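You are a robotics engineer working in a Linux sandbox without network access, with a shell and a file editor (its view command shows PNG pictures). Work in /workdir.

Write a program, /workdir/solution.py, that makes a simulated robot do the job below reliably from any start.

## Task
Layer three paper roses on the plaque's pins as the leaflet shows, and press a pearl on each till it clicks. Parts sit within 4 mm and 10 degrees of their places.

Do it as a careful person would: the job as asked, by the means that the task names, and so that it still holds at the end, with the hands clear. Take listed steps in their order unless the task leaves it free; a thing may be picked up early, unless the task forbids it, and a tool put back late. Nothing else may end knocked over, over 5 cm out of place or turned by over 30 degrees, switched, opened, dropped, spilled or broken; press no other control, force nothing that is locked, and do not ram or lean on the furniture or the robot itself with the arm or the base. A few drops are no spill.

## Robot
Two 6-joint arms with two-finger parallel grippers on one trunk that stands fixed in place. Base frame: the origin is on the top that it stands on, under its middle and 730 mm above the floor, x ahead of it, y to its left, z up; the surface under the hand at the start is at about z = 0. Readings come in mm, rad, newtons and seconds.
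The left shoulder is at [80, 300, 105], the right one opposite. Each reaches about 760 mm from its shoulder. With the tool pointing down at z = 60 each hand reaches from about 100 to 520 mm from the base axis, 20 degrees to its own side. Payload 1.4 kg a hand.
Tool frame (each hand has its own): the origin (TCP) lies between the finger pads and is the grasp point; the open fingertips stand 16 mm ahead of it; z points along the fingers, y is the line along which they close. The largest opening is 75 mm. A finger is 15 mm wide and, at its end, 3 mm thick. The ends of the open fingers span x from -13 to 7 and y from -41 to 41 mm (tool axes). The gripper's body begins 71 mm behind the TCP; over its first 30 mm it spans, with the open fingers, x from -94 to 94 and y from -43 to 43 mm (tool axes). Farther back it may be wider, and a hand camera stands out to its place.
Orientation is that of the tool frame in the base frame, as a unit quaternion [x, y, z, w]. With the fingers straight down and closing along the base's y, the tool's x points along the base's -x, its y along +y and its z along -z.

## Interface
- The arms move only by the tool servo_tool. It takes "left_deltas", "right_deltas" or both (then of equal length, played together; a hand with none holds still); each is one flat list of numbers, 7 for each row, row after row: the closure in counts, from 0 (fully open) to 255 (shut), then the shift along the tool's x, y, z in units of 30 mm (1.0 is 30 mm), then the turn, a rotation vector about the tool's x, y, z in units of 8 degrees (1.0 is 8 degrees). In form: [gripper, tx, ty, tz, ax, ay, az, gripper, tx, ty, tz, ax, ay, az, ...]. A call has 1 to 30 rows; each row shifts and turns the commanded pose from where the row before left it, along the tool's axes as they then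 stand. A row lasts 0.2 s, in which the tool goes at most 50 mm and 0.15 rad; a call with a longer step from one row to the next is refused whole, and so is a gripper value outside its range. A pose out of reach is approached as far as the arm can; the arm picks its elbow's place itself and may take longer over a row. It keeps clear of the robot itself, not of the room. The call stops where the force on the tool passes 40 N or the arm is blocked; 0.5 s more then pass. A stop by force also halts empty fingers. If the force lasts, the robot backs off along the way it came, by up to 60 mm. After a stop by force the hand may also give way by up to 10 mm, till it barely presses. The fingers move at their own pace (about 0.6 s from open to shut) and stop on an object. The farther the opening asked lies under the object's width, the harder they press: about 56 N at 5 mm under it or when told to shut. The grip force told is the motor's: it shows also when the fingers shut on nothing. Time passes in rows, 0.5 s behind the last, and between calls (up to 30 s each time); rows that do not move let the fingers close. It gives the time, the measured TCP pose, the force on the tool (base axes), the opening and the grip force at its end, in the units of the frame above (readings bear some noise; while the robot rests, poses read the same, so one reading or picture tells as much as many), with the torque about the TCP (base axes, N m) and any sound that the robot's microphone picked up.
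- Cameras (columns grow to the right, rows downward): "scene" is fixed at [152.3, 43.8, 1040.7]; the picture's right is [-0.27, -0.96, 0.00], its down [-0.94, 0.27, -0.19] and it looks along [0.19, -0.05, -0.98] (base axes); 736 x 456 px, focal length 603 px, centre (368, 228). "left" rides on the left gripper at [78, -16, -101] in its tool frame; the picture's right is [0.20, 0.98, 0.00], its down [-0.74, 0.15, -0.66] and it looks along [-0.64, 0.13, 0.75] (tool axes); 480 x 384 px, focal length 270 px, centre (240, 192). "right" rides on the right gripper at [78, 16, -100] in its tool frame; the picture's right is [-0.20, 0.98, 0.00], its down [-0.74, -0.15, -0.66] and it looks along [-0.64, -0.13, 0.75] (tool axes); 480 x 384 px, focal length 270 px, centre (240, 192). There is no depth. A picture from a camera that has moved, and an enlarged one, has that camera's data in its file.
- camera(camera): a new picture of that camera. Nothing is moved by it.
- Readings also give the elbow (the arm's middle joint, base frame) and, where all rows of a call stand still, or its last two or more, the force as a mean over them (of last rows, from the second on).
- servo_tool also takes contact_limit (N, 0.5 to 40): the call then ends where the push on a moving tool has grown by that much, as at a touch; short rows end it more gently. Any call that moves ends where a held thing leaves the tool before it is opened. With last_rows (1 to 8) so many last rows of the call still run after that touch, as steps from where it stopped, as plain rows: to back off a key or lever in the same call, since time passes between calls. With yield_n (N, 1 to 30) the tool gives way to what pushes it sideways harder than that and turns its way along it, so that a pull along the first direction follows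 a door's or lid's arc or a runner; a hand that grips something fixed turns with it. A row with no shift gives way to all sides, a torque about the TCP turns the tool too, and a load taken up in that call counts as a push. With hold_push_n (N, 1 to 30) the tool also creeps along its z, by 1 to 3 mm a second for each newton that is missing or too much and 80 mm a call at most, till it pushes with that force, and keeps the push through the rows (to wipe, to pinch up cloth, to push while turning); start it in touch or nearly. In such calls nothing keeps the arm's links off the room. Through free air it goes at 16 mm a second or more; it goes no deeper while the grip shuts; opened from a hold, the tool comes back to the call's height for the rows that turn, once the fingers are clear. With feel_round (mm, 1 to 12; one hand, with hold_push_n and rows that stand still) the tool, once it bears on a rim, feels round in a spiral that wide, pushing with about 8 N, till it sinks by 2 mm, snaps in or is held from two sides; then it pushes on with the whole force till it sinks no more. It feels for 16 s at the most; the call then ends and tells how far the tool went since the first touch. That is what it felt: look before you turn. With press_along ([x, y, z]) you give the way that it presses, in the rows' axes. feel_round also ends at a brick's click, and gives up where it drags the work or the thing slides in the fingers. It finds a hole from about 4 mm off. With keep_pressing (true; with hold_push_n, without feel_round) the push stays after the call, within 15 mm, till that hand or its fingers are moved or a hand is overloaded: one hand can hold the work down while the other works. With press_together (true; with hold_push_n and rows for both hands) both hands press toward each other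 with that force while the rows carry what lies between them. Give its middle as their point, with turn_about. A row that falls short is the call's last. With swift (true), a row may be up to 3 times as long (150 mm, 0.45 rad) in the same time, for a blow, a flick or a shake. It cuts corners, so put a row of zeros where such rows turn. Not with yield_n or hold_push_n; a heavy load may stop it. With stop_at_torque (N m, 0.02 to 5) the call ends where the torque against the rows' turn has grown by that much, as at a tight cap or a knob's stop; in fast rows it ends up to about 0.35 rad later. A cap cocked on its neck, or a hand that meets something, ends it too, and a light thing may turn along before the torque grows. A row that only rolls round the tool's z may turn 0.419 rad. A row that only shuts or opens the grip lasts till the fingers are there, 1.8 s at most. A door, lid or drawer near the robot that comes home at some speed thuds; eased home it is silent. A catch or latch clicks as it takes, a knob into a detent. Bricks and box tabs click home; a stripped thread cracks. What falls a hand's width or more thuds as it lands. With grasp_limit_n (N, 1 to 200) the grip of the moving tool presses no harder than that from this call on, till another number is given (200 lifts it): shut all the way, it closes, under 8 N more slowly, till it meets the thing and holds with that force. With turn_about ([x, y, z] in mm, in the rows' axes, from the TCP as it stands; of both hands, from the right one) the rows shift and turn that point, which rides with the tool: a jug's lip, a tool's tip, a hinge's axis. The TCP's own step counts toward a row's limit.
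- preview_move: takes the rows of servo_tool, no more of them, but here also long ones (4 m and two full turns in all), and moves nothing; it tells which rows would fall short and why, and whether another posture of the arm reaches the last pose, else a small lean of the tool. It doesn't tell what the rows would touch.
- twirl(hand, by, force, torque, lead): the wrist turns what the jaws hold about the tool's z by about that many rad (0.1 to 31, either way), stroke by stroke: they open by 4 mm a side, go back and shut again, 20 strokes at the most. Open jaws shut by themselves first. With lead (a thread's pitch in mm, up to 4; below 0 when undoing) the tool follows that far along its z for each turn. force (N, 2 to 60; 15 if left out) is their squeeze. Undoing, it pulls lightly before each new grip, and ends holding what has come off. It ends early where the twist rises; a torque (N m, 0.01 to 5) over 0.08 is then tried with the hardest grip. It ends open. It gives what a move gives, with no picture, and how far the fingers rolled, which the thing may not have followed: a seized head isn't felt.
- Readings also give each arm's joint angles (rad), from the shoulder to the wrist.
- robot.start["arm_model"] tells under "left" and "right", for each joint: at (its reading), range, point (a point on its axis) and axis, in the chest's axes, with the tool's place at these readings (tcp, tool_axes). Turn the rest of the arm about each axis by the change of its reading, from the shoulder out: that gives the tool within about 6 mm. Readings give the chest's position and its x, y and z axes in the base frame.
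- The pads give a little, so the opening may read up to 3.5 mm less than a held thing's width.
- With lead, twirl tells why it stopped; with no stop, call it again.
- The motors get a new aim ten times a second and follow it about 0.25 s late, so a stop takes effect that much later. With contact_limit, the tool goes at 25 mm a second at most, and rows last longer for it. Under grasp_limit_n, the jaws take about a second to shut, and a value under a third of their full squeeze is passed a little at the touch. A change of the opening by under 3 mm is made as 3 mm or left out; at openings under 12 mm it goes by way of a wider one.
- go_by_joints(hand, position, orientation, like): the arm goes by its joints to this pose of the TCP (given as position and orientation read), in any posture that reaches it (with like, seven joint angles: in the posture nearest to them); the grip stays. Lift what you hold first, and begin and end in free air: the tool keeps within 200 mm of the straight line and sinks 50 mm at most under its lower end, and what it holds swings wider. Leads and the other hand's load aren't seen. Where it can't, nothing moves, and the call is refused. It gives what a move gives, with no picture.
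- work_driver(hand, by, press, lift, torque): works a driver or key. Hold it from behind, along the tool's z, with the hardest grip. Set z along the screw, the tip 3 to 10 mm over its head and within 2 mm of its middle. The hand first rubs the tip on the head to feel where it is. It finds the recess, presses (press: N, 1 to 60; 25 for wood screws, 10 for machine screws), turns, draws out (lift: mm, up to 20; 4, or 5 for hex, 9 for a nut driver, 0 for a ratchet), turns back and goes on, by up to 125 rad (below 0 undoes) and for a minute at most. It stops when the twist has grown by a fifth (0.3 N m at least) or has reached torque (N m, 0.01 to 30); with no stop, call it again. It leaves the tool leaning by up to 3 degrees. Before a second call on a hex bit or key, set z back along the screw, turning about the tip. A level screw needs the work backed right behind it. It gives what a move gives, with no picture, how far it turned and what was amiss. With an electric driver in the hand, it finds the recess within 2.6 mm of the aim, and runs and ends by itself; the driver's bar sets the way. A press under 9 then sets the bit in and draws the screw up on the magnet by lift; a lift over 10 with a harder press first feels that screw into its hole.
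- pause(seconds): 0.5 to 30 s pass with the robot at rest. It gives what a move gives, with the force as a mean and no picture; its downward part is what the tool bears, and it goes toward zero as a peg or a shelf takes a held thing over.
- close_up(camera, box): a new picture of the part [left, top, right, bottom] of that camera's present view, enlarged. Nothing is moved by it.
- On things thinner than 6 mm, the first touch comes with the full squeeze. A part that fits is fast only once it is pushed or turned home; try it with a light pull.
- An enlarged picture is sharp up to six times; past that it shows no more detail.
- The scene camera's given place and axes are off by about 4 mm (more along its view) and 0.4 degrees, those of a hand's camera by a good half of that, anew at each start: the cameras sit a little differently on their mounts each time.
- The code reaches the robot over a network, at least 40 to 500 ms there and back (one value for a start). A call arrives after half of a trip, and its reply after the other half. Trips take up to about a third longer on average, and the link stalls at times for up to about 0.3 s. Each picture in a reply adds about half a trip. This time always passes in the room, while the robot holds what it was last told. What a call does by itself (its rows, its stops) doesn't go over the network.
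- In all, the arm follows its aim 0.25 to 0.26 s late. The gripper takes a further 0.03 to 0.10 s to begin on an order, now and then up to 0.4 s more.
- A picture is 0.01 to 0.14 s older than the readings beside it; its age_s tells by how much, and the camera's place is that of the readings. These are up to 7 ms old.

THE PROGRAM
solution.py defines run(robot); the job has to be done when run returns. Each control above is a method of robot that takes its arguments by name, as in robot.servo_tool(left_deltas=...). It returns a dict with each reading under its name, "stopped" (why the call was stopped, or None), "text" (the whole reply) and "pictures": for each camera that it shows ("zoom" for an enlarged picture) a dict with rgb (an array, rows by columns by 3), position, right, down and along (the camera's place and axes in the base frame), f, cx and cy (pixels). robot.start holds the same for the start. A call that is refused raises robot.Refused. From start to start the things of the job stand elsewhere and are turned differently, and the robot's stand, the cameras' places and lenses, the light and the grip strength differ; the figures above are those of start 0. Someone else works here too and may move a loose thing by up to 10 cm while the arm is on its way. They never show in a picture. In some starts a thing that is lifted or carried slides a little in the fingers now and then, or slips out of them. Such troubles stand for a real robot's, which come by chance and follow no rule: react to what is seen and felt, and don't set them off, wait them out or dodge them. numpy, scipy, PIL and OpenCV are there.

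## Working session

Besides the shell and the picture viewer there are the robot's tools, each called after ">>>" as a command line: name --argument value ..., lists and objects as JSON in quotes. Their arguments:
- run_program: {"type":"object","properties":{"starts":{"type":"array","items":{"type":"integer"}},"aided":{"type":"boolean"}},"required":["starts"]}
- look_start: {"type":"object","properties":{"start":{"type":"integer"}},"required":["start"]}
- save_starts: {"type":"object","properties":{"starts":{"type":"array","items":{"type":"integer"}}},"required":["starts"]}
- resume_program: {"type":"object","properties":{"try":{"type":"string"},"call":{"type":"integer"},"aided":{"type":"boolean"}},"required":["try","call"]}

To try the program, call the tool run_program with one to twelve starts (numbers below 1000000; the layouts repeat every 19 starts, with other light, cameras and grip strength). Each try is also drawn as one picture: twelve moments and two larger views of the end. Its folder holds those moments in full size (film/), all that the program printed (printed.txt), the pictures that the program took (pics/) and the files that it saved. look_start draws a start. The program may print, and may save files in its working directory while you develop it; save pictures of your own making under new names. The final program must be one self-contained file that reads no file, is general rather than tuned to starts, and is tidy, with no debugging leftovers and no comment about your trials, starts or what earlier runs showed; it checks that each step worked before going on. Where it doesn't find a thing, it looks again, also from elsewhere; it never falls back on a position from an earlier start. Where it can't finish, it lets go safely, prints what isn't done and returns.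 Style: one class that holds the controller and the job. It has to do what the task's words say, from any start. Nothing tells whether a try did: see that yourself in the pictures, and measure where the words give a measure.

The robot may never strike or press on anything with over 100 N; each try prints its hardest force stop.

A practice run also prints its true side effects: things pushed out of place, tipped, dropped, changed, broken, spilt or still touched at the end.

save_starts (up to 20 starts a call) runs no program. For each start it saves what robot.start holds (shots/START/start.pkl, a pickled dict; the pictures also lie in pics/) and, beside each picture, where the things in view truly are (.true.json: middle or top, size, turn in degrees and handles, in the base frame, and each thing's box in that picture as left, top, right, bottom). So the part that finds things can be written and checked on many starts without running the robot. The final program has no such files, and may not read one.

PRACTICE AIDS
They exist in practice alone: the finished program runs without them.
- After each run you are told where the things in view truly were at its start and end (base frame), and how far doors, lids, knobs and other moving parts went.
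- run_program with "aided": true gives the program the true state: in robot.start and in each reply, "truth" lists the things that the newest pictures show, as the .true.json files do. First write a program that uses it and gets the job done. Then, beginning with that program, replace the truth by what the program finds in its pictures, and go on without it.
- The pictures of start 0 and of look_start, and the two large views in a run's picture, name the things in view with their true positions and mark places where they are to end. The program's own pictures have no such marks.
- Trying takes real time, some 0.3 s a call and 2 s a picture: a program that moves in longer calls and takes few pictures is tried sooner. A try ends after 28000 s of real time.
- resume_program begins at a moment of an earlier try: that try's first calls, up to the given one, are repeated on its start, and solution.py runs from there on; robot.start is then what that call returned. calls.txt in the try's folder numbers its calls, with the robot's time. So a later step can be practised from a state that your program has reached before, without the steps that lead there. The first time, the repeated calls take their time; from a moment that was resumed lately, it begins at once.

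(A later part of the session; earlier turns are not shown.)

>>> run_program --starts '[0,3,5,8]'

```text
start 0: the program ran to its end; ended at 1204 s after 841 calls; force stops 0; side effects: none; picture: runs/017_start0/film.png
truly, at the start (base frame, mm): green leaf layer middle [537.0, 308.0, 16.0], turned 82.0 degrees; green leaf layer middle [245.0, -120.0, 16.0], turned -76.0 degrees; green leaf layer middle [509.0, -179.0, 16.0], turned 47.0 degrees; large pink petal layer middle [297.0, -294.0, 16.0], turned -161.0 degrees; large yellow petal layer middle [202.0, 199.0, 8.0], turned -14.0 degrees; large teal petal layer middle [348.0, 222.0, 16.0], turned -129.0 degrees; medium pink petal layer middle [532.0, 214.0, 16.0], turned -20.0 degrees; medium yellow petal layer middle [213.0, 92.0, 12.0], turned -54.0 degrees; medium teal petal layer middle [358.0, 305.0, 16.0], turned 12.0 degrees; small pink petal layer middle [497.0, -79.0, 16.0], turned -170.0 degrees; small yellow petal layer middle [443.0, 249.0, 16.0], turned 72.0 degrees; small teal petal layer middle [393.0, -162.0, 16.0], turned 145.0 degrees; pearl cap middle [449.0, 158.0, 16.0], turned -16.0 degrees; pearl cap middle [347.0, -123.0, 16.0], turned 122.0 degrees; pearl cap middle [423.0, 104.0, 16.0], turned 19.0 degrees; teal t-shirt middle [338.0, -450.0, 33.0], its own corners (two of the hem, then the upper outer ends) [[259.0, -397.0, 2.0], [434.0, -377.0, 5.0], [405.0, -445.0, 1.0], [316.0, -453.0, 1.0]], the middle of its top edge [402.0, -467.0, 2.0], 18% lying open
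truly, at the end (base frame, mm): green leaf layer middle [342.0, 122.0, 30.0], turned 40.0 degrees; green leaf layer middle [354.0, 50.0, 30.0], turned -65.0 degrees; green leaf layer middle [341.0, -22.0, 30.0], turned 83.0 degrees; large pink petal layer middle [341.0, 122.0, 36.0], turned -104.0 degrees; large yellow petal layer middle [353.0, 50.0, 36.0], turned -61.0 degrees; large teal petal layer middle [342.0, -22.0, 36.0], turned 152.0 degrees; medium pink petal layer middle [342.0, 122.0, 41.0], turned 47.0 degrees; medium yellow petal layer middle [353.0, 50.0, 41.0], turned -123.0 degrees; medium teal petal layer middle [342.0, -22.0, 41.0], turned -62.0 degrees; small pink petal layer middle [341.0, 122.0, 47.0], turned -106.0 degrees; small yellow petal layer middle [353.0, 50.0, 47.0], turned 42.0 degrees; small teal petal layer middle [341.0, -22.0, 47.0], turned 168.0 degrees; pearl cap middle [354.0, 50.0, 55.0], turned -24.0 degrees; pearl cap middle [342.0, -22.0, 55.0], turned -158.0 degrees; pearl cap middle [342.0, 122.0, 55.0], turned 29.0 degrees; teal t-shirt middle [338.0, -450.0, 33.0], its own corners (two of the hem, then the upper outer ends) [[259.0, -397.0, 2.0], [434.0, -377.0, 5.0], [405.0, -445.0, 1.0], [316.0, -453.0, 1.0]], the middle of its top edge [402.0, -467.0, 2.0], 18% lying open

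start 3: the program ran to its end; ended at 1177 s after 782 calls; force stops 0; side effects: none; picture: runs/017_start3/film.png
truly, at the start (base frame, mm): green leaf layer middle [385.0, 417.0, 16.0], turned 58.0 degrees; green leaf layer middle [249.0, -139.0, 16.0], turned -9.0 degrees; green leaf layer middle [477.0, -101.0, 16.0], turned 174.0 degrees; large pink petal layer middle [472.0, -265.0, 16.0], turned 85.0 degrees; large yellow petal layer middle [495.0, 352.0, 16.0], turned 36.0 degrees; large teal petal layer middle [449.0, 265.0, 16.0], turned -18.0 degrees; medium pink petal layer middle [520.0, 234.0, 16.0], turned 19.0 degrees; medium yellow petal layer middle [233.0, 69.0, 16.0], turned 75.0 degrees; medium teal petal layer middle [254.0, 372.0, 16.0], turned 176.0 degrees; small pink petal layer middle [420.0, 162.0, 16.0], turned 7.0 degrees; small yellow petal layer middle [511.0, 97.0, 16.0], turned 67.0 degrees; small teal petal layer middle [355.0, -173.0, 16.0], turned 30.0 degrees; pearl cap middle [351.0, 267.0, 16.0], turned -114.0 degrees; pearl cap middle [433.0, 108.0, 16.0], turned 151.0 degrees; pearl cap middle [534.0, 40.0, 16.0], turned -106.0 degrees; teal t-shirt middle [338.0, -450.0, 33.0], its own corners (two of the hem, then the upper outer ends) [[259.0, -397.0, 2.0], [434.0, -377.0, 5.0], [405.0, -445.0, 1.0], [316.0, -453.0, 1.0]], the middle of its top edge [402.0, -467.0, 2.0], 18% lying open
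truly, at the end (base frame, mm): green leaf layer middle [341.0, 122.0, 30.0], turned 5.0 degrees; green leaf layer middle [341.0, -22.0, 30.0], turned -9.0 degrees; green leaf layer middle [354.0, 50.0, 30.0], turned -163.0 degrees; large pink petal layer middle [342.0, 123.0, 36.0], turned 140.0 degrees; large yellow petal layer middle [353.0, 51.0, 36.0], turned -15.0 degrees; large teal petal layer middle [341.0, -22.0, 36.0], turned -59.0 degrees; medium pink petal layer middle [342.0, 122.0, 41.0], turned -16.0 degrees; medium yellow petal layer middle [354.0, 50.0, 41.0], turned 93.0 degrees; medium teal petal layer middle [341.0, -22.0, 41.0], turned 104.0 degrees; small pink petal layer middle [341.0, 122.0, 47.0], turned -6.0 degrees; small yellow petal layer middle [353.0, 50.0, 47.0], turned -46.0 degrees; small teal petal layer middle [341.0, -22.0, 47.0], turned 55.0 degrees; pearl cap middle [341.0, 122.0, 55.0], turned 163.0 degrees; pearl cap middle [353.0, 50.0, 55.0], turned 153.0 degrees; pearl cap middle [341.0, -22.0, 55.0], turned -22.0 degrees; teal t-shirt middle [338.0, -450.0, 33.0], its own corners (two of the hem, then the upper outer ends) [[259.0, -397.0, 2.0], [434.0, -377.0, 5.0], [405.0, -445.0, 1.0], [316.0, -453.0, 1.0]], the middle of its top edge [402.0, -467.0, 2.0], 18% lying open

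start 5: the program ran to its end; ended at 522 s after 396 calls; force stops 0; side effects: none; picture: runs/017_start5/film.png
truly, at the start (base frame, mm): green leaf layer middle [496.0, 268.0, 16.0], turned 167.0 degrees; green leaf layer middle [456.0, -245.0, 16.0], turned 175.0 degrees; green leaf layer middle [446.0, -164.0, 16.0], turned 177.0 degrees; large pink petal layer middle [450.0, -321.0, 16.0], turned 86.0 degrees; large yellow petal layer middle [256.0, 343.0, 16.0], turned -176.0 degrees; large teal petal layer middle [460.0, 195.0, 16.0], turned -176.0 degrees; medium pink petal layer middle [530.0, 96.0, 16.0], turned -81.0 degrees; medium yellow petal layer middle [303.0, -369.0, 16.0], turned -167.0 degrees; medium teal petal layer middle [211.0, 262.0, 11.0], turned 138.0 degrees; small pink petal layer middle [491.0, -35.0, 16.0], turned -139.0 degrees; small yellow petal layer middle [464.0, 57.0, 16.0], turned -75.0 degrees; small teal petal layer middle [524.0, -139.0, 16.0], turned -109.0 degrees; pearl cap middle [440.0, -49.0, 16.0], turned 149.0 degrees; pearl cap middle [389.0, -180.0, 16.0], turned 15.0 degrees; pearl cap middle [368.0, 190.0, 16.0], turned -133.0 degrees; wooden heart middle [499.0, -460.0, 9.0], turned -75.0 degrees
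truly, at the end (base frame, mm): green leaf layer middle [342.0, 72.0, 30.0], turned 127.0 degrees; green leaf layer middle [342.0, -73.0, 30.0], turned -155.0 degrees; green leaf layer middle [354.0, 0.0, 30.0], turned -158.0 degrees; large pink petal layer middle [341.0, 72.0, 36.0], turned 138.0 degrees; large yellow petal layer middle [353.0, 0.0, 36.0], turned 126.0 degrees; large teal petal layer middle [342.0, -72.0, 36.0], turned 140.0 degrees; medium pink petal layer middle [342.0, 72.0, 41.0], turned 152.0 degrees; medium yellow petal layer middle [354.0, 0.0, 41.0], turned -112.0 degrees; medium teal petal layer middle [211.0, 262.0, 11.0], turned 138.0 degrees; small pink petal layer middle [491.0, -35.0, 16.0], turned -139.0 degrees; small yellow petal layer middle [464.0, 57.0, 16.0], turned -75.0 degrees; small teal petal layer middle [524.0, -139.0, 16.0], turned -109.0 degrees; pearl cap middle [441.0, -47.0, 16.0], turned 68.0 degrees; pearl cap middle [388.0, -178.0, 16.0], turned 97.0 degrees; pearl cap middle [366.0, 192.0, 16.0], turned 144.0 degrees; teal t-shirt middle [338.0, -500.0, 33.0], its own corners (two of the hem, then the upper outer ends) [[259.0, -447.0, 2.0], [434.0, -427.0, 5.0], [405.0, -495.0, 1.0], [316.0, -503.0, 1.0]], the middle of its top edge [402.0, -517.0, 2.0], 18% lying open

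start 8: the program ran to its end; ended at 1723 s after 1000 calls; force stops 0; side effects: none; picture: runs/017_start8/film.png
truly, at the start (base frame, mm): green leaf layer middle [455.0, -90.0, 16.0], turned 164.0 degrees; large pink petal layer middle [495.0, -229.0, 16.0], turned 82.0 degrees; large yellow petal layer middle [257.0, 281.0, 16.0], turned 124.0 degrees; large teal petal layer middle [420.0, 329.0, 16.0], turned 7.0 degrees; medium pink petal layer middle [525.0, 320.0, 16.0], turned -61.0 degrees; medium yellow petal layer middle [347.0, -258.0, 16.0], turned -169.0 degrees; medium teal petal layer middle [326.0, 490.0, 9.0], turned -104.0 degrees; small pink petal layer middle [526.0, -116.0, 16.0], turned -141.0 degrees; small yellow petal layer middle [420.0, 168.0, 16.0], turned 80.0 degrees; small teal petal layer middle [470.0, 106.0, 16.0], turned 103.0 degrees; pearl cap middle [459.0, 225.0, 16.0], turned -40.0 degrees; pearl cap middle [526.0, 247.0, 16.0], turned -29.0 degrees; pearl cap middle [431.0, 25.0, 16.0], turned 92.0 degrees; teal t-shirt middle [338.0, -400.0, 33.0], its own corners (two of the hem, then the upper outer ends) [[259.0, -347.0, 2.0], [434.0, -327.0, 5.0], [405.0, -395.0, 1.0], [316.0, -403.0, 1.0]], the middle of its top edge [402.0, -417.0, 2.0], 18% lying open; wooden heart middle [499.0, -360.0, 9.0], turned -75.0 degrees; brown project board middle [380.0, 100.0, 5.0], turned -90.0 degrees
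truly, at the end (base frame, mm): green leaf layer middle [342.0, 172.0, 30.0], turned 39.0 degrees; green leaf layer middle [342.0, 28.0, 30.0], turned 119.0 degrees; green leaf layer middle [353.0, 100.0, 30.0], turned 179.0 degrees; large pink petal layer middle [342.0, 172.0, 36.0], turned 154.0 degrees; large yellow petal layer middle [354.0, 101.0, 36.0], turned 98.0 degrees; large teal petal layer middle [342.0, 28.0, 36.0], turned -33.0 degrees; medium pink petal layer middle [342.0, 172.0, 41.0], turned -116.0 degrees; medium yellow petal layer middle [353.0, 101.0, 41.0], turned -103.0 degrees; medium teal petal layer middle [342.0, 28.0, 41.0], turned 116.0 degrees; small pink petal layer middle [342.0, 173.0, 47.0], turned -135.0 degrees; small yellow petal layer middle [354.0, 100.0, 47.0], turned 63.0 degrees; small teal petal layer middle [342.0, 28.0, 47.0], turned 88.0 degrees; pearl cap middle [342.0, 172.0, 55.0], turned -30.0 degrees; pearl cap middle [354.0, 100.0, 55.0], turned -11.0 degrees; pearl cap middle [258.0, -68.0, 18.0], turned -49.0 degrees; wall plaque middle [330.0, 100.0, 31.0], turned -90.0 degrees
```

```bash
cd /workdir; cut -c1-230 runs/017_start0/out.txt
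```

```text
[ 31    54]    found leaf green [550.8 306.9  16. ] tilt 0 az 0 n1 q[1.   0.94 0.02 0.  ]
[ 36    60]    found large teal [358.5 221.8  16.4] tilt 3 az -30 n1 q[1.   0.95 0.   0.  ]
[ 37    60]    found medium teal [367.6 305.1  16.7] tilt 6 az 15 n1 q[0.99 0.96 0.   0.  ]
[ 38    60]    found pearl white [434.3 105.8  16. ] tilt 90 az -148 n1 q[0.99 0.93 0.01 0.8 ]
[ 39    60]    found pearl white [460.6 158.   15.9] tilt 90 az 165 n1 q[0.99 0.92 0.   0.93]
[ 42    65]    found medium pink [542.2 213.7  16. ] tilt 0 az 0 n1 q[0.99 0.96 0.   0.  ]
[ 49    77]    found large yellow [211.7 198.2   7.8] tilt 8 az -119 n1 q[0.99 0.96 0.   0.  ]
[ 52    81]    found medium yellow [223.5  91.9  11.7] tilt 53 az -173 n1 q[0.99 0.97 0.   0.  ]
[ 53    81]    found small yellow [454.  249.3  16. ] tilt 0 az 0 n1 q[0.99 0.95 0.01 0.  ]
[ 61    98]    found leaf green [ 521.7 -179.3   16. ] tilt 0 az 0 n1 q[0.99 0.94 0.   0.  ]
[ 62    98]    found small pink [507.6 -79.3  16. ] tilt 0 az 0 n1 q[0.99 0.93 0.   0.  ]
[ 65   101]    found small teal [ 403.2 -162.5   16. ] tilt 0 az 0 n1 q[0.98 0.93 0.   0.  ]
[ 66   101]    found pearl white [ 355.7 -120.9   15.9] tilt 90 az -56 n1 q[0.98 0.89 0.   0.89]
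[ 69   106]    found leaf green [ 260.6 -120.2   10.7] tilt 179 az -172 n1 q[1.   0.96 0.01 0.  ]
[ 72   109]    found large pink [ 307.9 -294.4   16. ] tilt 0 az 0 n1 q[1.   0.95 0.   0.  ]
[ 72   109] ===== leaf 0
[ 72   109] plan leaf green [550.8 306.9  16. ] tilt 0 az 0 n1 q[1.   0.94 0.02 0.  ] | left head 10 (bear 1 r 484) lean 16 end 16 crowd 0.0 0.5s
[ 77   121]   inspect True leaf green [549.7 308.4  16. ] tilt 0 az 0 n2 q[0.99 0.95 0.01 0.  ]
[ 83   133]   pick True opening 57.1
[ 83   133]   put_down
[ 92   148]    found leaf green [315.1 383.6  16. ] tilt 0 az 0 n1 q[0.99 0.94 0.   0.  ]
[ 92   148]   put at [314.32 384.93  17.27]
[ 92   148] plan leaf green [315.1 383.6  16. ] tilt 0 az 0 n1 q[0.99 0.94 0.   0.  ] | left head 20 (bear 19 r 263) lean 0 end None crowd 0.0 0.2s
[ 96   153]   inspect False leaf green [318.5 385.7  11.6] tilt 177 az 49 n2 q[1.   0.94 0.05 0.  ]
[ 96   153]   pick False opening 72.1
[ 96   153] plan leaf green [318.5 385.7  11.6] tilt 177 az 49 n2 q[1.   0.94 0.05 0.  ] | left head 70 (bear 19 r 266) lean -36 end 36 crowd 0.0 0.2s
[100   160]   inspect False leaf green [312.8 382.5  16. ] tilt 0 az 0 n3 q[1.   0.89 0.   0.  ]
[100   160]   pick False opening 72.1
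[100   160] plan leaf green [312.8 382.5  16. ] tilt 0 az 0 n3 q[1.   0.89 0.   0.  ] | left head 20 (bear 19 r 260) lean 0 end None crowd 0.0 0.2s
[104   166]   inspect True leaf green [311.9 383.1  16. ] tilt 0 az 0 n3 q[0.99 0.9  0.01 0.  ]
[107   173]   pick True opening 57.5
[109   173]   hold [-0.2  -0.09 20.13] tilt [-0.25  0.19] clarity 3.46
[112   179]   check (array([-0.  , -0.13]), np.float64(3.078398458704312)) base-pin [-0.47 -0.14  7.73] axis [ 0.49 -0.29] open 57.5
[123   189]   lined 9 calls [ 0.4  -0.23  4.01] plaque [339.81  50.33   0.01]
[129   195]   check (array([-0.02, -0.07]), np.float64(3.235688190651012)) base-pin [ 0.52  0.41 -9.85] axis [ 2.27 -1.83] open 57.5
[133   199]   seated True 
[133   199] ===== leaf 1
[133   199] plan leaf green [ 260.6 -120.2   10.7] tilt 179 az -172 n1 q[1.   0.96 0.01 0.  ] | right head 20 (bear 44 r 253) lean 36 end -36 crowd 0.0 0.2s
[138   210]   inspect False leaf green [ 258.8 -119.8   16. ] tilt 0 az 0 n2 q[0.99 0.95 0.12 0.  ]
[138   210]   pick False opening 72.1
[138   210] plan leaf green [ 258.8 -119.8   16. ] tilt 0 az 0 n2 q[0.99 0.95 0.12 0.  ] | right head 40 (bear 45 r 252) lean 12 end None crowd 0.0 0.3s
[142   215]   inspect True leaf green [ 258.  -119.8   16. ] tilt 0 az 0 n3 q[0.99 0.94 0.   0.  ]
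[144   222]   pick True opening 57.1
[146   222]   hold [ 5.65  0.78 19.  ] tilt [-11.83   0.04] clarity 3.8
[149   227]   check (array([ 0.17, -0.08]), np.float64(3.357412804906196)) base-pin [ 0.84 -2.01  9.  ] axis [-0.16 -0.01] open 57.1
[160   237]   lined 9 calls [-0.23  0.28  2.24] plaque [339.82  50.62  -0.06]
[166   243]   check (array([ 0.04, -0.09]), np.float64(3.635935032886832)) base-pin [ 0.49 -0.46 -7.2 ] axis [0.95 0.55] open 57.1
[170   247]   seated True 
[170   247] ===== leaf 2
[170   247] plan leaf green [ 521.7 -179.3   16. ] tilt 0 az 0 n1 q[0.99 0.94 0.   0.  ] | right head 10 (bear 15 r 457) lean 8 end None crowd 0.0 0.2s
[174   254]   inspect True leaf green [ 522.  -179.2   16. ] tilt 0 az 0 n2 q[0.99 0.93 0.   0.  ]
[180   265]   pick True opening 56.4
[182   265]   hold [ 8.48  1.11 23.75] tilt [-8.64  1.12] clarity 3.69
[185   271]   check (array([-0.  , -0.15]), np.float64(3.3897184060309957)) base-pin [ 0.23 -1.17 -0.35] axis [0.03 1.97] open 56.4
[189   274]   lined 3 calls [-0.36  0.22  2.59] plaque [339.82  50.74   0.03]
[194   279]   check (array([-0.18, -0.18]), np.float64(3.964863906763281)) base-pin [ 0.51 -0.44 -7.86] axis [0.59 2.46] open 56.4
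[198   282]   seated True 
[198   282] ===== large 0
[198   282] plan large pink [ 307.9 -294.4   16. ] tilt 0 az 0 n1 q[1.   0.95 0.   0.  ] | right head -0 (bear 1 r 228) lean 20 end None crowd 0.0 0.4s
[202   289]   inspect True large pink [ 307.9 -294.4   16. ] tilt 0 az 0 n2 q[0.99 0.96 0.   0.  ]
[204   295]   pick True opening 45.6
[206   295]   hold [ 5.41  0.87 19.85] tilt [-19.13   0.12] clarity 2.68
[209   302]   check (array([ 0.11, -0.22]), np.float64(3.30478355934184)) base-pin [ 1.25 -0.54  4.  ] axis [-0.19  0.45] open 45.6
[213   306]   lined 3 calls [0.09 0.17 4.08] plaque [339.76  50.35   0.02]
[221   314]   check (array([ 0.08, -0.13]), np.float64(3.5626162385288622)) base-pin [ 0.44  0.99 -7.53] axis [0.83 1.22] open 45.6
[225   318]   seated True 
[225   318] ===== large 1
[225   318] plan large yellow [211.7 198.2   7.8] tilt 8 az -119 n1 q[0.99 0.96 0.   0.  ] | left head 10 (bear -35 r 176) lean 4 end 0 crowd 0.0 0.2s
[230   330]   inspect True large yellow [210.7 197.9   8.1] tilt 0 az 0 n2 q[0.99 0.95 0.01 0.  ]
[232   337]   pick True opening 45.9
[232   337]   put_down
[240   348]    found large yellow [266.1 234.5  16. ] tilt 0 az 0 n1 q[0.99 0.96 0.   0.  ]
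[240   348]   put at [264.06 235.01  16.6 ]
[240   348] plan large yellow [266.1 234.5  16. ] tilt 0 az 0 n1 q[0.99 0.96 0.   0.  ] | left head -20 (bear -18 r 209) lean 0 end None crowd 0.0 0.2s
[244   352]   inspect True large yellow [266.1 234.6  16. ] tilt 0 az 0 n2 q[0.99 0.96 0.   0.  ]
[248   362]   pick True opening 45.9
[250   362]   hold [ 2.29  0.52 21.29] tilt [-0.58 -0.03] clarity 3.44
[253   367]   check (array([-0.05, -0.1 ]), np.float64(2.987528429051824)) base-pin [-1.26 -1.03  5.28] axis [ 0.33 -0.29] open 45.9
[261   374]   lined 7 calls [-0.06 -0.    4.51] plaque [339.91  50.11   0.06]
[268   381]   check (array([-0.07, -0.19]), np.float64(3.7249408540852564)) base-pin [  0.15  -0.35 -10.25] axis [ 1.34 -1.81] open 45.9
[272   385]   seated True 
[272   385] ===== large 2
[272   385] plan large teal [358.5 221.8  16.4] tilt 3 az -30 n1 q[1.   0.95 0.   0.  ] | left head -20 (bear -15 r 301) lean 0 end 0 crowd 0.0 0.2s
[276   390]   inspect True large teal [358.5 222.   16.4] tilt 3 az -25 n2 q[1.   0.95 0.   0.  ]
[279   398]   pick True opening 45.6
[279   398]   put_down
[291   417]    found large teal [ 266.7 -116.    16. ] tilt 0 az 0 n1 q[0.99 0.94 0.   0.  ]
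[291   417]   put at [ 265.62 -114.86   17.28]
[291   417] plan large teal [ 266.7 -116.    16. ] tilt 0 az 0 n1 q[0.99 0.94 0.   0.  ] | right head 40 (bear 44 r 260) lean 0 end None crowd 0.0 0.2s
[297   432]   inspect True large teal [ 267.3 -115.8   16. ] tilt 0 az 0 n2 q[0.99 0.93 0.   0.  ]
[300   440]   pick True opening 45.6
[302   440]   hold [ 0.55  1.2  21.21] tilt [-0.39 -0.29] clarity 3.04
[305   444]   check (array([ 0.  , -0.12]), np.float64(2.4411407608744593)) base-pin [ 0.57 -0.52  8.65] axis [ 0.2  -0.47] open 45.6
[316   454]   lined 9 calls [-0.1   0.24  3.54] plaque [339.83  50.87   0.05]
[323   462]   check (array([-0.09, -0.07]), np.float64(3.3157894107325205)) base-pin [ 0.84 -0.88 -8.09] axis [1.6  0.98] open 45.6
[327   465]   seated True 
[327   465] ===== medium 0
[327   465] plan medium pink [542.2 213.7  16. ] tilt 0 az 0 n1 q[0.99 0.96 0.   0.  ] | left head -100 (bear -10 r 482) lean 0 end None crowd 0.0 0.3s
[332   480]   inspect True medium pink [542.3 213.7  16. ] tilt 0 az 0 n2 q[1.   0.94 0.   0.  ]
[338   492]   pick True opening 34.7
[340   492]   hold [ 1.5  -1.12 18.8 ] tilt [-0.46  0.51] clarity 3.09
[343   498]   check (array([ 0.05, -0.08]), np.float64(2.7694216106774032)) base-pin [-1.85  0.04  5.02] axis [ 0.83 -0.49] open 34.7
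[348   503]   lined 3 calls [0.38 0.06 3.18] plaque [339.83  50.34   0.03]
[353   508]   check (array([0.02, 0.01]), np.float64(3.5487821537702837)) base-pin [ 0.72  0.28 -7.57] axis [ 1.63 -1.59] open 34.7
[357   512]   seated True 
[357   512] ===== medium 1
[357   512] plan medium yellow [223.5  91.9  11.7] tilt 53 az -173 n1 q[0.99 0.97 0.   0.  ] | left head -0 (bear -53 r 259) lean 24 end -28 crowd 0.0 0.2s
[361   518]   inspect True medium yellow [223.2  92.4  11.9] tilt 54 az 177 n2 q[0.99 0.92 0.   0.  ]
[365   527]   pick True opening 35.0
[365   527]   put_down
[373   539]    found medium yellow [288.8 235.7  17.4] tilt 170 az -0 n1 q[1.   0.99 0.   0.  ]
[373   539]   put at [288.88 237.34  16.63]
[373   539] plan medium yellow [288.8 235.7  17.4] tilt 170 az -0 n1 q[1.   0.99 0.   0.  ] | left head 20 (bear -16 r 230) lean -36 end 36 crowd 0.0 0.2s
[377   547]   inspect True medium yellow [288.7 235.1  16.6] tilt 173 az 22 n2 q[1.   0.99 0.   0.  ]
[383   559]   pick True opening 34.3
[383   559]   put_down
[392   573]    found medium yellow [355.4 230.9  16. ] tilt 0 az 0 n1 q[0.99 0.97 0.01 0.  ]
[392   573]   put at [338.47 235.24  26.63]
[392   573] plan medium yellow [355.4 230.9  16. ] tilt 0 az 0 n1 q[0.99 0.97 0.01 0.  ] | left head -10 (bear -13 r 296) lean 0 end None crowd 0.0 0.2s
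[396   580]   inspect True medium yellow [355.2 231.3  16. ] tilt 0 az 0 n2 q[0.99 0.95 0.03 0.  ]
[398   587]   pick True opening 35.4
[400   587]   hold [ 0.08 -0.65 19.69] tilt [0.16 0.13] clarity 3.36
[403   591]   check (array([ 0.01, -0.06]), np.float64(2.8711308848173296)) base-pin [ 0.17 -1.46 10.84] axis [-0.72  0.66] open 35.4
[410   598]   lined 5 calls [ 0.19 -0.11  3.06] plaque [339.92  50.13   0.04]
[415   602]   check (array([ 0.01, -0.02]), np.float64(3.9903726854148402)) base-pin [ 0.06 -0.35 -6.77] axis [ 0.89 -1.04] open 35.4
[419   606]   seated True 
[419   606] ===== medium 2
[419   606] plan medium teal [367.6 305.1  16.7] tilt 6 az 15 n1 q[0.99 0.96 0.   0.  ] | left head 10 (bear 1 r 300) lean 0 end 4 crowd 0.0 0.2s
[423   612]   inspect True medium teal [367.2 304.4  16. ] tilt 0 az 0 n2 q[0.99 0.92 0.   0.  ]
[428   623]   pick True opening 35.4
[428   623]   put_down
[441   643]    found medium teal [ 261.3 -110.5   16. ] tilt 0 az 0 n1 q[0.99 0.95 0.   0.  ]
[441   643]   put at [ 261.08 -111.11   16.95]
[441   643] plan medium teal [ 261.3 -110.5   16. ] tilt 0 az 0 n1 q[0.99 0.95 0.   0.  ] | right head 50 (bear 46 r 260) lean 0 end None crowd 0.0 0.2s
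[446   657]   inspect True medium teal [ 261.2 -110.4   16. ] tilt 0 az 0 n2 q[1.   0.92 0.   0.  ]
[448   663]   pick True opening 34.7
[450   663]   hold [-1.16  0.8  19.88] tilt [0.34 0.14] clarity 3.13
[453   668]   check (array([ 0.02, -0.08]), np.float64(2.7851503525694215)) base-pin [-1.95  0.72  7.5 ] axis [-0.58 -0.38] open 34.7
[458   673]   lined 3 calls [-0.19  0.35  3.19] plaque [339.89  50.68   0.04]
[465   680]   check (array([0.08, 0.04]), np.float64(2.658771835640982)) base-pin [  0.05  -1.43 -10.77] axis [0.31 1.76] open 34.7
[469   684]   seated True 
[469   684] ===== small 0
[469   684] plan small pink [507.6 -79.3  16. ] tilt 0 az 0 n1 q[0.99 0.93 0.   0.  ] | right head 30 (bear 27 r 480) lean 12 end 12 crowd 0.0 0.8s
[473   690]   inspect True small pink [506.9 -78.7  16. ] tilt 0 az 0 n2 q[0.99 0.93 0.   0.  ]
[479   702]   pick True opening 24.5
[479   702]   put_down
[488   716]    found small pink [ 264.7 -113.    16. ] tilt 0 az 0 n1 q[1.   0.94 0.   0.  ]
[488   716]   put at [ 265.62 -114.94   19.76]
[488   716] plan small pink [ 264.7 -113.    16. ] tilt 0 az 0 n1 q[1.   0.94 0.   0.  ] | left head -80 (bear -64 r 456) lean 4 end None crowd 0.0 0.3s
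[494   733]   inspect True small pink [ 264.2 -113.8   16. ] tilt 0 az 0 n2 q[1.   0.95 0.   0.  ]
[500   745]   pick True opening 23.8
[502   745]   hold [ 0.08 -0.97 16.46] tilt [-4.28  0.07] clarity 2.55
[505   750]   check (array([ 0.06, -0.01]), np.float64(2.3321743722002095)) base-pin [-0.15  2.2   7.24] axis [ 0.38 -0.36] open 23.8
[509   754]   lined 3 calls [-0.07 -0.03  3.83] plaque [339.93  50.35   0.02]
[518   764]   check (array([0.01, 0.13]), np.float64(3.027826663386387)) base-pin [-0.2  -0.32 -5.77] axis [ 2.22 -0.64] open 23.8
[522   768]   seated True 
[522   768] ===== small 1
[522   768] plan small yellow [454.  249.3  16. ] tilt 0 az 0 n1 q[0.99 0.95 0.01 0.  ] | left head -10 (bear -7 r 390) lean 0 end None crowd 0.0 0.2s
[526   773]   inspect True small yellow [453.6 249.   16. ] tilt 0 az 0 n2 q[0.99 0.94 0.02 0.  ]
[529   781]   pick True opening 24.1
[531   781]   hold [ 0.81 -0.59 20.5 ] tilt [-0.18 -0.56] clarity 3.17
[534   786]   check (array([ 0.05, -0.09]), np.float64(2.477734033079082)) base-pin [-0.64 -0.26  4.75] axis [-0.27 -1.02] open 24.1
[543   793]   lined 9 calls [ 0.14 -0.26  3.25] plaque [339.92  50.12   0.05]
[549   799]   check (array([-0.  ,  0.03]), np.float64(2.9283161336412893)) base-pin [ 0.21 -0.59 -6.57] axis [ 0.43 -1.7 ] open 24.1
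[553   803]   seated True 
[553   803] ===== small 2
[553   803] plan small teal [ 403.2 -162.5   16. ] tilt 0 az 0 n1 q[0.98 0.93 0.   0.  ] | right head 20 (bear 23 r 350) lean 0 end None crowd 0.0 0.2s
[558   816]   inspect True small teal [ 403.1 -162.3   16. ] tilt 0 az 0 n2 q[0.99 0.92 0.   0.  ]
[561   824]   pick True opening 24.1
[563   824]   hold [-0.3   0.98 19.75] tilt [0.29 0.3 ] clarity 2.57
[566   828]   check (array([ 0.01, -0.08]), np.float64(2.4901146968970775)) base-pin [ 0.23 -1.07 10.17] axis [-0.8  -0.39] open 24.1
[581   842]   lined 13 calls [0.47 0.14 1.99] plaque [339.83  50.89   0.05]
[589   850]   check (array([-0.06, -0.1 ]), np.float64(2.9851979847179098)) base-pin [-0.32 -0.82 -9.08] axis [0.99 0.95] open 24.1
[593   854]   seated True 
[593   854] ===== pearl 0
[593   854] plan pearl white [434.3 105.8  16. ] tilt 90 az -148 n1 q[0.99 0.93 0.01 0.8 ] | left head -60 (bear -28 r 414) lean 0 end 0 crowd 0.0 0.2s
[598   866]   inspect False pearl white [433.7 107.3  15.9] tilt 90 az -164 n2 q[0.97 0.96 0.   0.89]
[598   866]   pick False opening 29.2
[598   866] plan pearl white [433.7 107.3  15.9] tilt 90 az -164 n2 q[0.97 0.96 0.   0.89] | left head -70 (bear -28 r 413) lean 0 end 0 crowd 0.0 0.2s
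[602   870]   inspect True pearl white [433.7 107.3  15.9] tilt 90 az -163 n3 q[0.93 0.97 0.   0.9 ]
[608   882]   pick True opening 17.7
[608   882]   put_down
[616   893]    found pearl white [337.9 233.8  16. ] tilt 90 az -142 n1 q[0.99 0.85 0.   0.9 ]
[616   893]   put at [340.04 235.56  17.19]
[616   893] plan pearl white [337.9 233.8  16. ] tilt 90 az -142 n1 q[0.99 0.85 0.   0.9 ] | left head 40 (bear -13 r 278) lean 36 end -36 crowd 0.0 0.3s
[620   904]   inspect True pearl white [337.9 233.8  16. ] tilt 90 az -142 n2 q[0.99 0.5  0.   0.84]
[622   911]   pick True opening 12.6
[622   911]   put_down
[631   925]    found pearl white [290.6 236.6  16. ] tilt 0 az 0 n1 q[1.   0.72 0.   0.88]
[631   925]   put at [288.55 236.08  17.7 ]
[631   925] plan pearl white [290.6 236.6  16. ] tilt 0 az 0 n1 q[1.   0.72 0.   0.88] | left head -20 (bear -15 r 231) lean 0 end None crowd 0.0 0.2s
[635   934]   inspect True pearl white [290.7 236.8  16. ] tilt 0 az 0 n2 q[0.98 0.87 0.   0.87]
[637   940]   pick True opening 12.6
[639   940]   hold [-0.08 -0.92 24.  ] tilt [-0.09 -0.12] clarity 3.7
[642   944]   check (array([ 0.12, -0.03]), np.float64(2.970029413476322)) base-pin [-0.82 -0.56  8.05] axis [-0.3  -0.05] open 12.6
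[660   961]   lined 16 calls [ 0.91 -0.75  3.3 ] plaque [339.49  50.23  -0.01]
[664   964]   check (array([ 0.15, -0.02]), np.float64(2.6270601927761397)) base-pin [-0.18 -0.09 -5.94] axis [ 1.23 -1.25] open 12.6
[684   985]   lined 16 calls [-1.07 -0.11 15.23] plaque [339.34  50.01  -0.06]
[691   994]    !! servo_tool None ['heard: snap']
[692   995]   bore 38 [-0.86  0.16 -2.74] clicks 1
[692   995] ===== pearl 1
[692   995] plan pearl white [460.6 158.   15.9] tilt 90 az 165 n1 q[0.99 0.92 0.   0.93] | left head -30 (bear -20 r 417) lean 36 end -36 crowd 0.0 0.3s
[696  1000]   inspect True pearl white [460.8 157.8  15.9] tilt 90 az 166 n2 q[0.99 0.73 0.   0.5 ]
[702  1012]   pick True opening 12.9
[702  1012]   put_down
[710  1025]    found pearl white [292.9 236.2  16. ] tilt 0 az 0 n1 q[0.99 0.77 0.   0.86]
[710  1025]   put at [290.85 236.4   18.1 ]
[710  1025] plan pearl white [292.9 236.2  16. ] tilt 0 az 0 n1 q[0.99 0.77 0.   0.86] | left head -20 (bear -15 r 234) lean 0 end None crowd 0.0 0.2s
[714  1034]   inspect True pearl white [292.9 236.2  16. ] tilt 0 az 0 n2 q[0.99 0.87 0.   0.86]
[717  1041]   pick True opening 12.6
[719  1041]   hold [ 0.93 -1.11 22.86] tilt [0.2  0.28] clarity 3.43
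[722  1046]   check (array([0.23, 0.06]), np.float64(2.602306967257004)) base-pin [-0.28 -1.09 13.54] axis [-0.89  0.78] open 12.6
[729  1053]   lined 5 calls [-0.27 -0.22  3.68] plaque [339.86  50.17   0.06]
[739  1066]   bore 22 [-0.63  0.07 -2.92] clicks 1
[741  1066]   check (array([0.18, 0.05]), np.float64(2.415090581492213)) base-pin [-0.28 -0.24 -6.45] axis [ 0.75 -0.82] open 12.6
[752  1079]   lined 7 calls [ 0.06 -0.06 14.16] plaque [339.83  50.16   0.05]
[760  1089]    !! servo_tool None ['heard: snap']
[761  1090]   bore 38 [-2.31  2.07 -2.22] clicks 2
[761  1090] ===== pearl 2
[761  1090] plan pearl white [ 355.7 -120.9   15.9] tilt 90 az -56 n1 q[0.98 0.89 0.   0.89] | right head -60 (bear 33 r 327) lean -36 end 36 crowd 0.0 0.2s
[766  1101]   inspect True pearl white [ 355.5 -120.8   15.9] tilt 90 az -57 n2 q[0.99 0.67 0.06 0.54]
[770  1110]   pick True opening 12.9
[770  1110]   put_down
[780  1126]    found pearl white [ 314.1 -114.7   16. ] tilt 0 az 0 n1 q[0.99 0.69 0.   0.86]
[780  1126]   put at [ 314.94 -116.29   17.22]
[780  1126] plan pearl white [ 314.1 -114.7   16. ] tilt 0 az 0 n1 q[0.99 0.69 0.   0.86] | right head 40 (bear 38 r 297) lean 0 end None crowd 0.0 0.2s
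[784  1135]   inspect True pearl white [ 313.8 -114.9   16. ] tilt 0 az 0 n2 q[0.99 0.75 0.   0.87]
[789  1146]   pick True opening 12.6
[791  1146]   hold [-0.25  1.48 23.97] tilt [ 0.28 -0.31] clarity 3.41
[794  1150]   check (array([ 0.28, -0.12]), np.float64(2.6106812831723327)) base-pin [-0.48 -1.3   9.59] axis [-0.23 -0.93] open 12.6
[805  1160]   lined 9 calls [ 0.03 -0.19  3.63] plaque [339.77  50.75   0.04]
[811  1166]   check (array([-0.07, -0.08]), np.float64(2.5240304237199656)) base-pin [ 0.26 -0.83 -6.4 ] axis [1.17 0.49] open 12.6
[831  1187]   lined 16 calls [ 0.48  0.15 13.43] plaque [339.74  49.95   0.03]
[839  1197]    !! servo_tool None ['heard: snap']
[840  1198]   bore 38 [-0.88  0.42 -1.21] clicks 3
[841  1204] done [5, 5, 5] cpu 52.67
```

View /workdir/runs/017_start0/film.png

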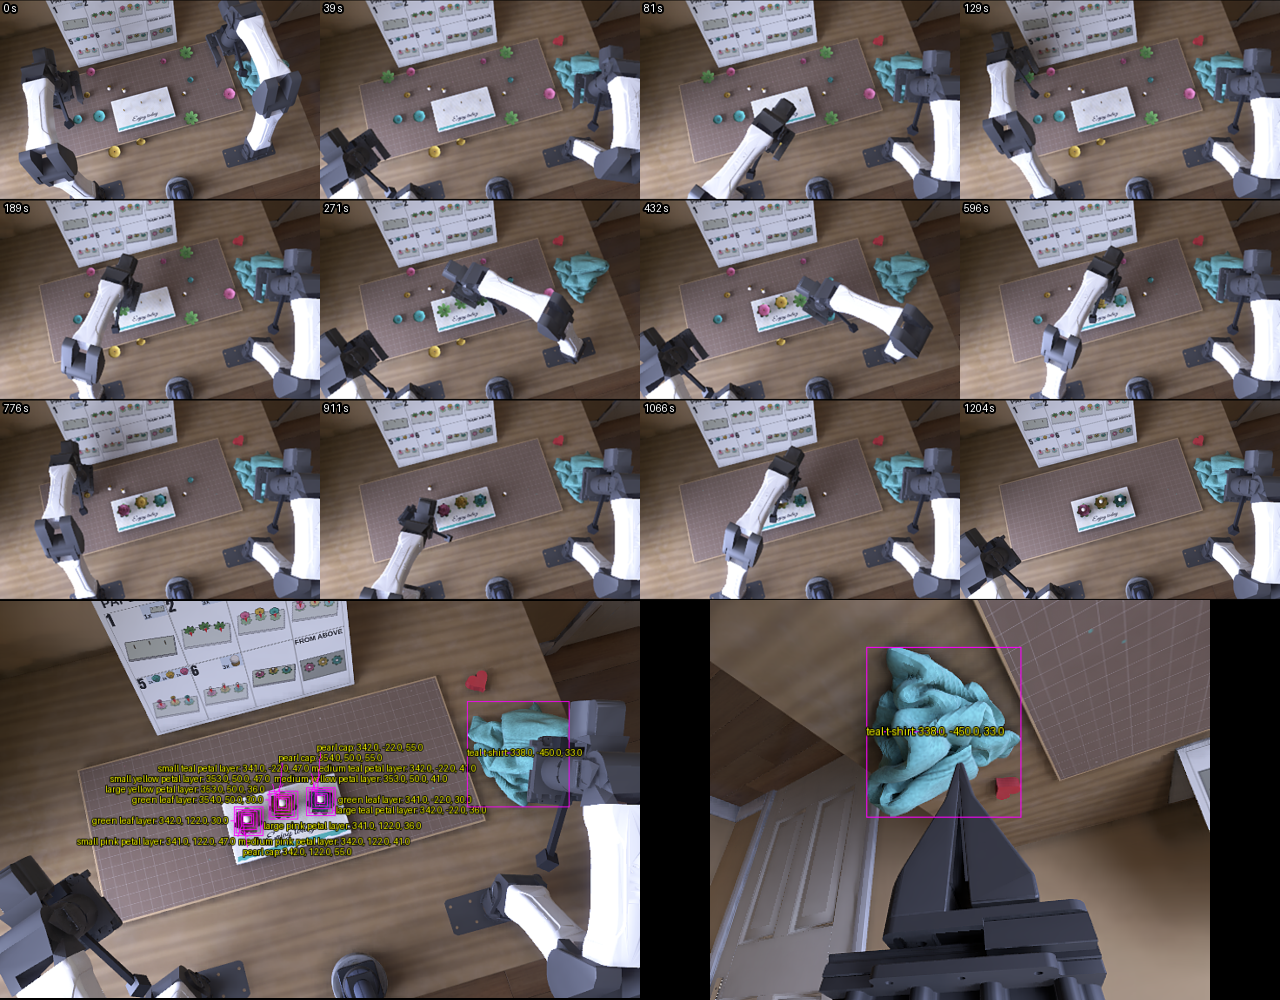

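```bash
cd /workdir && grep -v -E "check|lined|seated|hold " runs/017_start5/out.txt | cut -c1-200 | head -90
```

```text
[ 31    53]    found leaf green [490.2 278.   16. ] tilt 0 az 0 n1 q[0.89 0.97 0.   0.  ]
[ 36    58]    found large teal [450.7 205.6  16. ] tilt 0 az 0 n1 q[0.99 0.94 0.01 0.  ]
[ 37    58]    found pearl white [356.7 198.6  15.9] tilt 90 az 48 n1 q[0.89 0.95 0.   0.9 ]
[ 40    63]    found medium pink [520.4 106.2  16. ] tilt 0 az 0 n1 q[1.   0.95 0.02 0.  ]
[ 45    71]    found large yellow [247.  353.1  16. ] tilt 0 az 0 n1 q[0.94 0.95 0.   0.  ]
[ 48    75]    found medium teal [200.6 271.9  11.5] tilt 51 az 161 n1 q[0.98 0.93 0.   0.  ]
[ 53    82]    found small pink [482.1 -26.3  16. ] tilt 0 az 0 n1 q[1.   0.94 0.01 0.  ]
[ 54    82]    found small yellow [454.4  66.5  16. ] tilt 0 az 0 n1 q[0.99 0.95 0.   0.  ]
[ 55    82]    found pearl white [427.7 -37.5  15.9] tilt 90 az -31 n1 q[0.99 0.91 0.   0.94]
[ 58    86]    found small teal [ 514.4 -130.4   16. ] tilt 0 az 0 n1 q[0.99 0.94 0.   0.  ]
[ 62    96]    found leaf green [ 452.7 -241.    10.3] tilt 179 az 45 n1 q[1.   0.98 0.04 0.  ]
[ 63    96]    found leaf green [ 437.8 -154.6   16.6] tilt 7 az 26 n1 q[0.99 0.95 0.03 0.  ]
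[ 66    99]    found pearl white [ 380.7 -169.6   15.9] tilt 90 az -164 n1 q[1.   0.91 0.   0.9 ]
[ 71   106]    found medium yellow [ 294.  -359.1   16. ] tilt 0 az 0 n1 q[0.99 0.94 0.   0.  ]
[ 76   112]    found large pink [ 441.1 -311.3   16. ] tilt 0 az 0 n1 q[1.   0.94 0.   0.  ]
[ 76   112] ===== leaf 0
[ 76   112] plan leaf green [490.2 278.   16. ] tilt 0 az 0 n1 q[0.89 0.97 0.   0.  ] | left head -0 (bear -4 r 430) lean 0 end None crowd 0.0 0.2s
[ 81   123]   inspect True leaf green [488.5 277.5  16. ] tilt 0 az 0 n2 q[0.99 0.92 0.   0.  ]
[ 87   135]   pick True opening 56.7
[110   158] ===== leaf 1
[110   158] plan leaf green [ 437.8 -154.6   16.6] tilt 7 az 26 n1 q[0.99 0.95 0.03 0.  ] | right head 20 (bear 19 r 419) lean 0 end 4 crowd 0.0 0.2s
[115   169]   inspect False leaf green [ 442.1 -153.5   10.5] tilt 179 az -113 n2 q[0.99 0.98 0.04 0.  ]
[115   169]   pick False opening 72.0
[115   169] plan leaf green [ 442.1 -153.5   10.5] tilt 179 az -113 n2 q[0.99 0.98 0.04 0.  ] | right head 50 (bear 19 r 424) lean 36 end -36 crowd 0.0 0.2s
[119   176]   inspect False leaf green [ 438.4 -153.4   16. ] tilt 0 az 0 n3 q[1.   0.92 0.18 0.  ]
[119   176]   pick False opening 72.0
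[119   176] plan leaf green [ 438.4 -153.4   16. ] tilt 0 az 0 n3 q[1.   0.92 0.18 0.  ] | right head 20 (bear 19 r 420) lean 8 end None crowd 0.0 0.3s
[123   181]   inspect True leaf green [ 437.3 -153.8   16. ] tilt 0 az 0 n3 q[0.99 0.93 0.01 0.  ]
[126   189]   pick True opening 57.2
[142   203] ===== leaf 2
[142   203] plan leaf green [ 452.7 -241.    10.3] tilt 179 az 45 n1 q[1.   0.98 0.04 0.  ] | right head -50 (bear 7 r 414) lean 36 end -36 crowd 0.0 0.3s
[146   210]   inspect False leaf green [ 448.3 -237.9   16. ] tilt 0 az 0 n2 q[0.99 0.94 0.13 0.  ]
[146   210]   pick False opening 72.3
[146   210] plan leaf green [ 448.3 -237.9   16. ] tilt 0 az 0 n2 q[0.99 0.94 0.13 0.  ] | right head 10 (bear 8 r 410) lean 0 end None crowd 0.0 0.2s
[150   216]   inspect True leaf green [ 448.3 -237.7   16. ] tilt 0 az 0 n3 q[1.   0.9  0.03 0.  ]
[154   225]   pick True opening 56.7
[175   244] ===== large 0
[175   244] plan large pink [ 441.1 -311.3   16. ] tilt 0 az 0 n1 q[1.   0.94 0.   0.  ] | right head -0 (bear -3 r 400) lean 16 end None crowd 0.0 0.3s
[179   250]   inspect True large pink [ 441.1 -311.3   16. ] tilt 0 az 0 n2 q[0.99 0.95 0.   0.  ]
[183   259]   pick True opening 46.0
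[211   287] ===== large 1
[211   287] plan large yellow [247.  353.1  16. ] tilt 0 az 0 n1 q[0.94 0.95 0.   0.  ] | left head 10 (bear 13 r 191) lean 4 end None crowd 0.0 0.2s
[216   297]   inspect True large yellow [247.3 352.6  16. ] tilt 0 az 0 n2 q[0.99 0.96 0.   0.  ]
[218   303]   pick True opening 46.0
[238   323] ===== large 2
[238   323] plan large teal [450.7 205.6  16. ] tilt 0 az 0 n1 q[0.99 0.94 0.01 0.  ] | left head -10 (bear -15 r 403) lean 12 end None crowd 0.0 0.3s
[242   329]   inspect True large teal [451.2 204.8  16. ] tilt 0 az 0 n2 q[0.99 0.95 0.   0.  ]
[246   338]   pick True opening 45.5
[269   360] ===== medium 0
[269   360] plan medium pink [520.4 106.2  16. ] tilt 0 az 0 n1 q[1.   0.95 0.02 0.  ] | left head 90 (bear -24 r 502) lean 0 end None crowd 0.0 0.3s
[274   370]   inspect True medium pink [520.  105.6  16.4] tilt 4 az 92 n2 q[0.99 0.96 0.   0.  ]
[280   382]   pick True opening 34.6
[302   405] ===== medium 1
[302   405] plan medium yellow [ 294.  -359.1   16. ] tilt 0 az 0 n1 q[0.99 0.94 0.   0.  ] | right head -10 (bear -15 r 261) lean 8 end None crowd 0.0 0.2s
[307   414]   inspect True medium yellow [ 292.9 -359.8   16. ] tilt 0 az 0 n2 q[0.99 0.94 0.   0.  ]
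[310   422]   pick True opening 35.1
[343   452] ===== medium 2
[343   452] plan medium teal [200.6 271.9  11.5] tilt 51 az 161 n1 q[0.98 0.93 0.   0.  ] | left head -10 (bear -15 r 144) lean 36 end -15 crowd 1.0 0.2s
[348   461]   inspect False medium teal [199.9 271.   10.3] tilt 43 az 143 n2 q[0.35 0.94 0.   0.  ]
[348   461]   pick False opening 49.7
[396   522] END Traceback (most recent call last):
  File "solution.py", line 6, in run
    try: J.build()
         ~~~~~~~^^
  File "/workdir/core.py", line 1376, in build
    self.add(kind, index)
    ~~~~~~~~^^^^^^^^^^^^^
  File "/workdir/dev.py", line 44, in add
    s.robot.p('=====',kind,index); s.robot.tag=(kind,index); return super().add(kind,index)
                                                                    ~~~~~~~~~~~^^^^^^^^^^^^
  File "/workdir/core.py", line 1363, in add
    if self.try_to_add(kind, index, max(attempt - 3, 0) * 3.0):
       ~~~~~~~~~~~~~~~^^^^^^^^^^^^^^^^^^^^^^^^^^^^^^^^^^^^^^^^
  File "/workdir/core.py", line 1337, in try_to_add
    if not self.search(candidates, self.last_seen.get((kind, colour), self.pin(index))):
           ~~~~~~~~~~~^^^^^^^^^^^^^^^^^^^^^^^^^^^^^^^^^^^^^^^^^^^^^^^^^^^^^^^^^^^^^^^^^
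  File "/workdir/core.py", line 1137, in search
    self.observe(*self.look_at(last, height))
                  ~~~~~~~~~~~~^^^^^^^^^^^^^^
  File "/workdir/core.py", line 1125, in look_at
    return hand, self.look(hand)
                 ~~~~~~~~~^^^^^^
  File "/workdir/dev.py", line 35, in look
    v=super().look(h); s.stash(v,tool=s.tool(h),mount=h.mount,opening=h.opening); return v
  File "/workdir/core.py", line 430, in look
    self.locate(hand, view)
    ~~~~~~~~~~~^^^^^^^^^^^^
  File "/workdir/core.py", line 580, in locate
    useful = sample(view.free, ends.mean(1)) > 0.99
             ~~~~~~^^^^^^^^^^^^^^^^^^^^^^^^^
```

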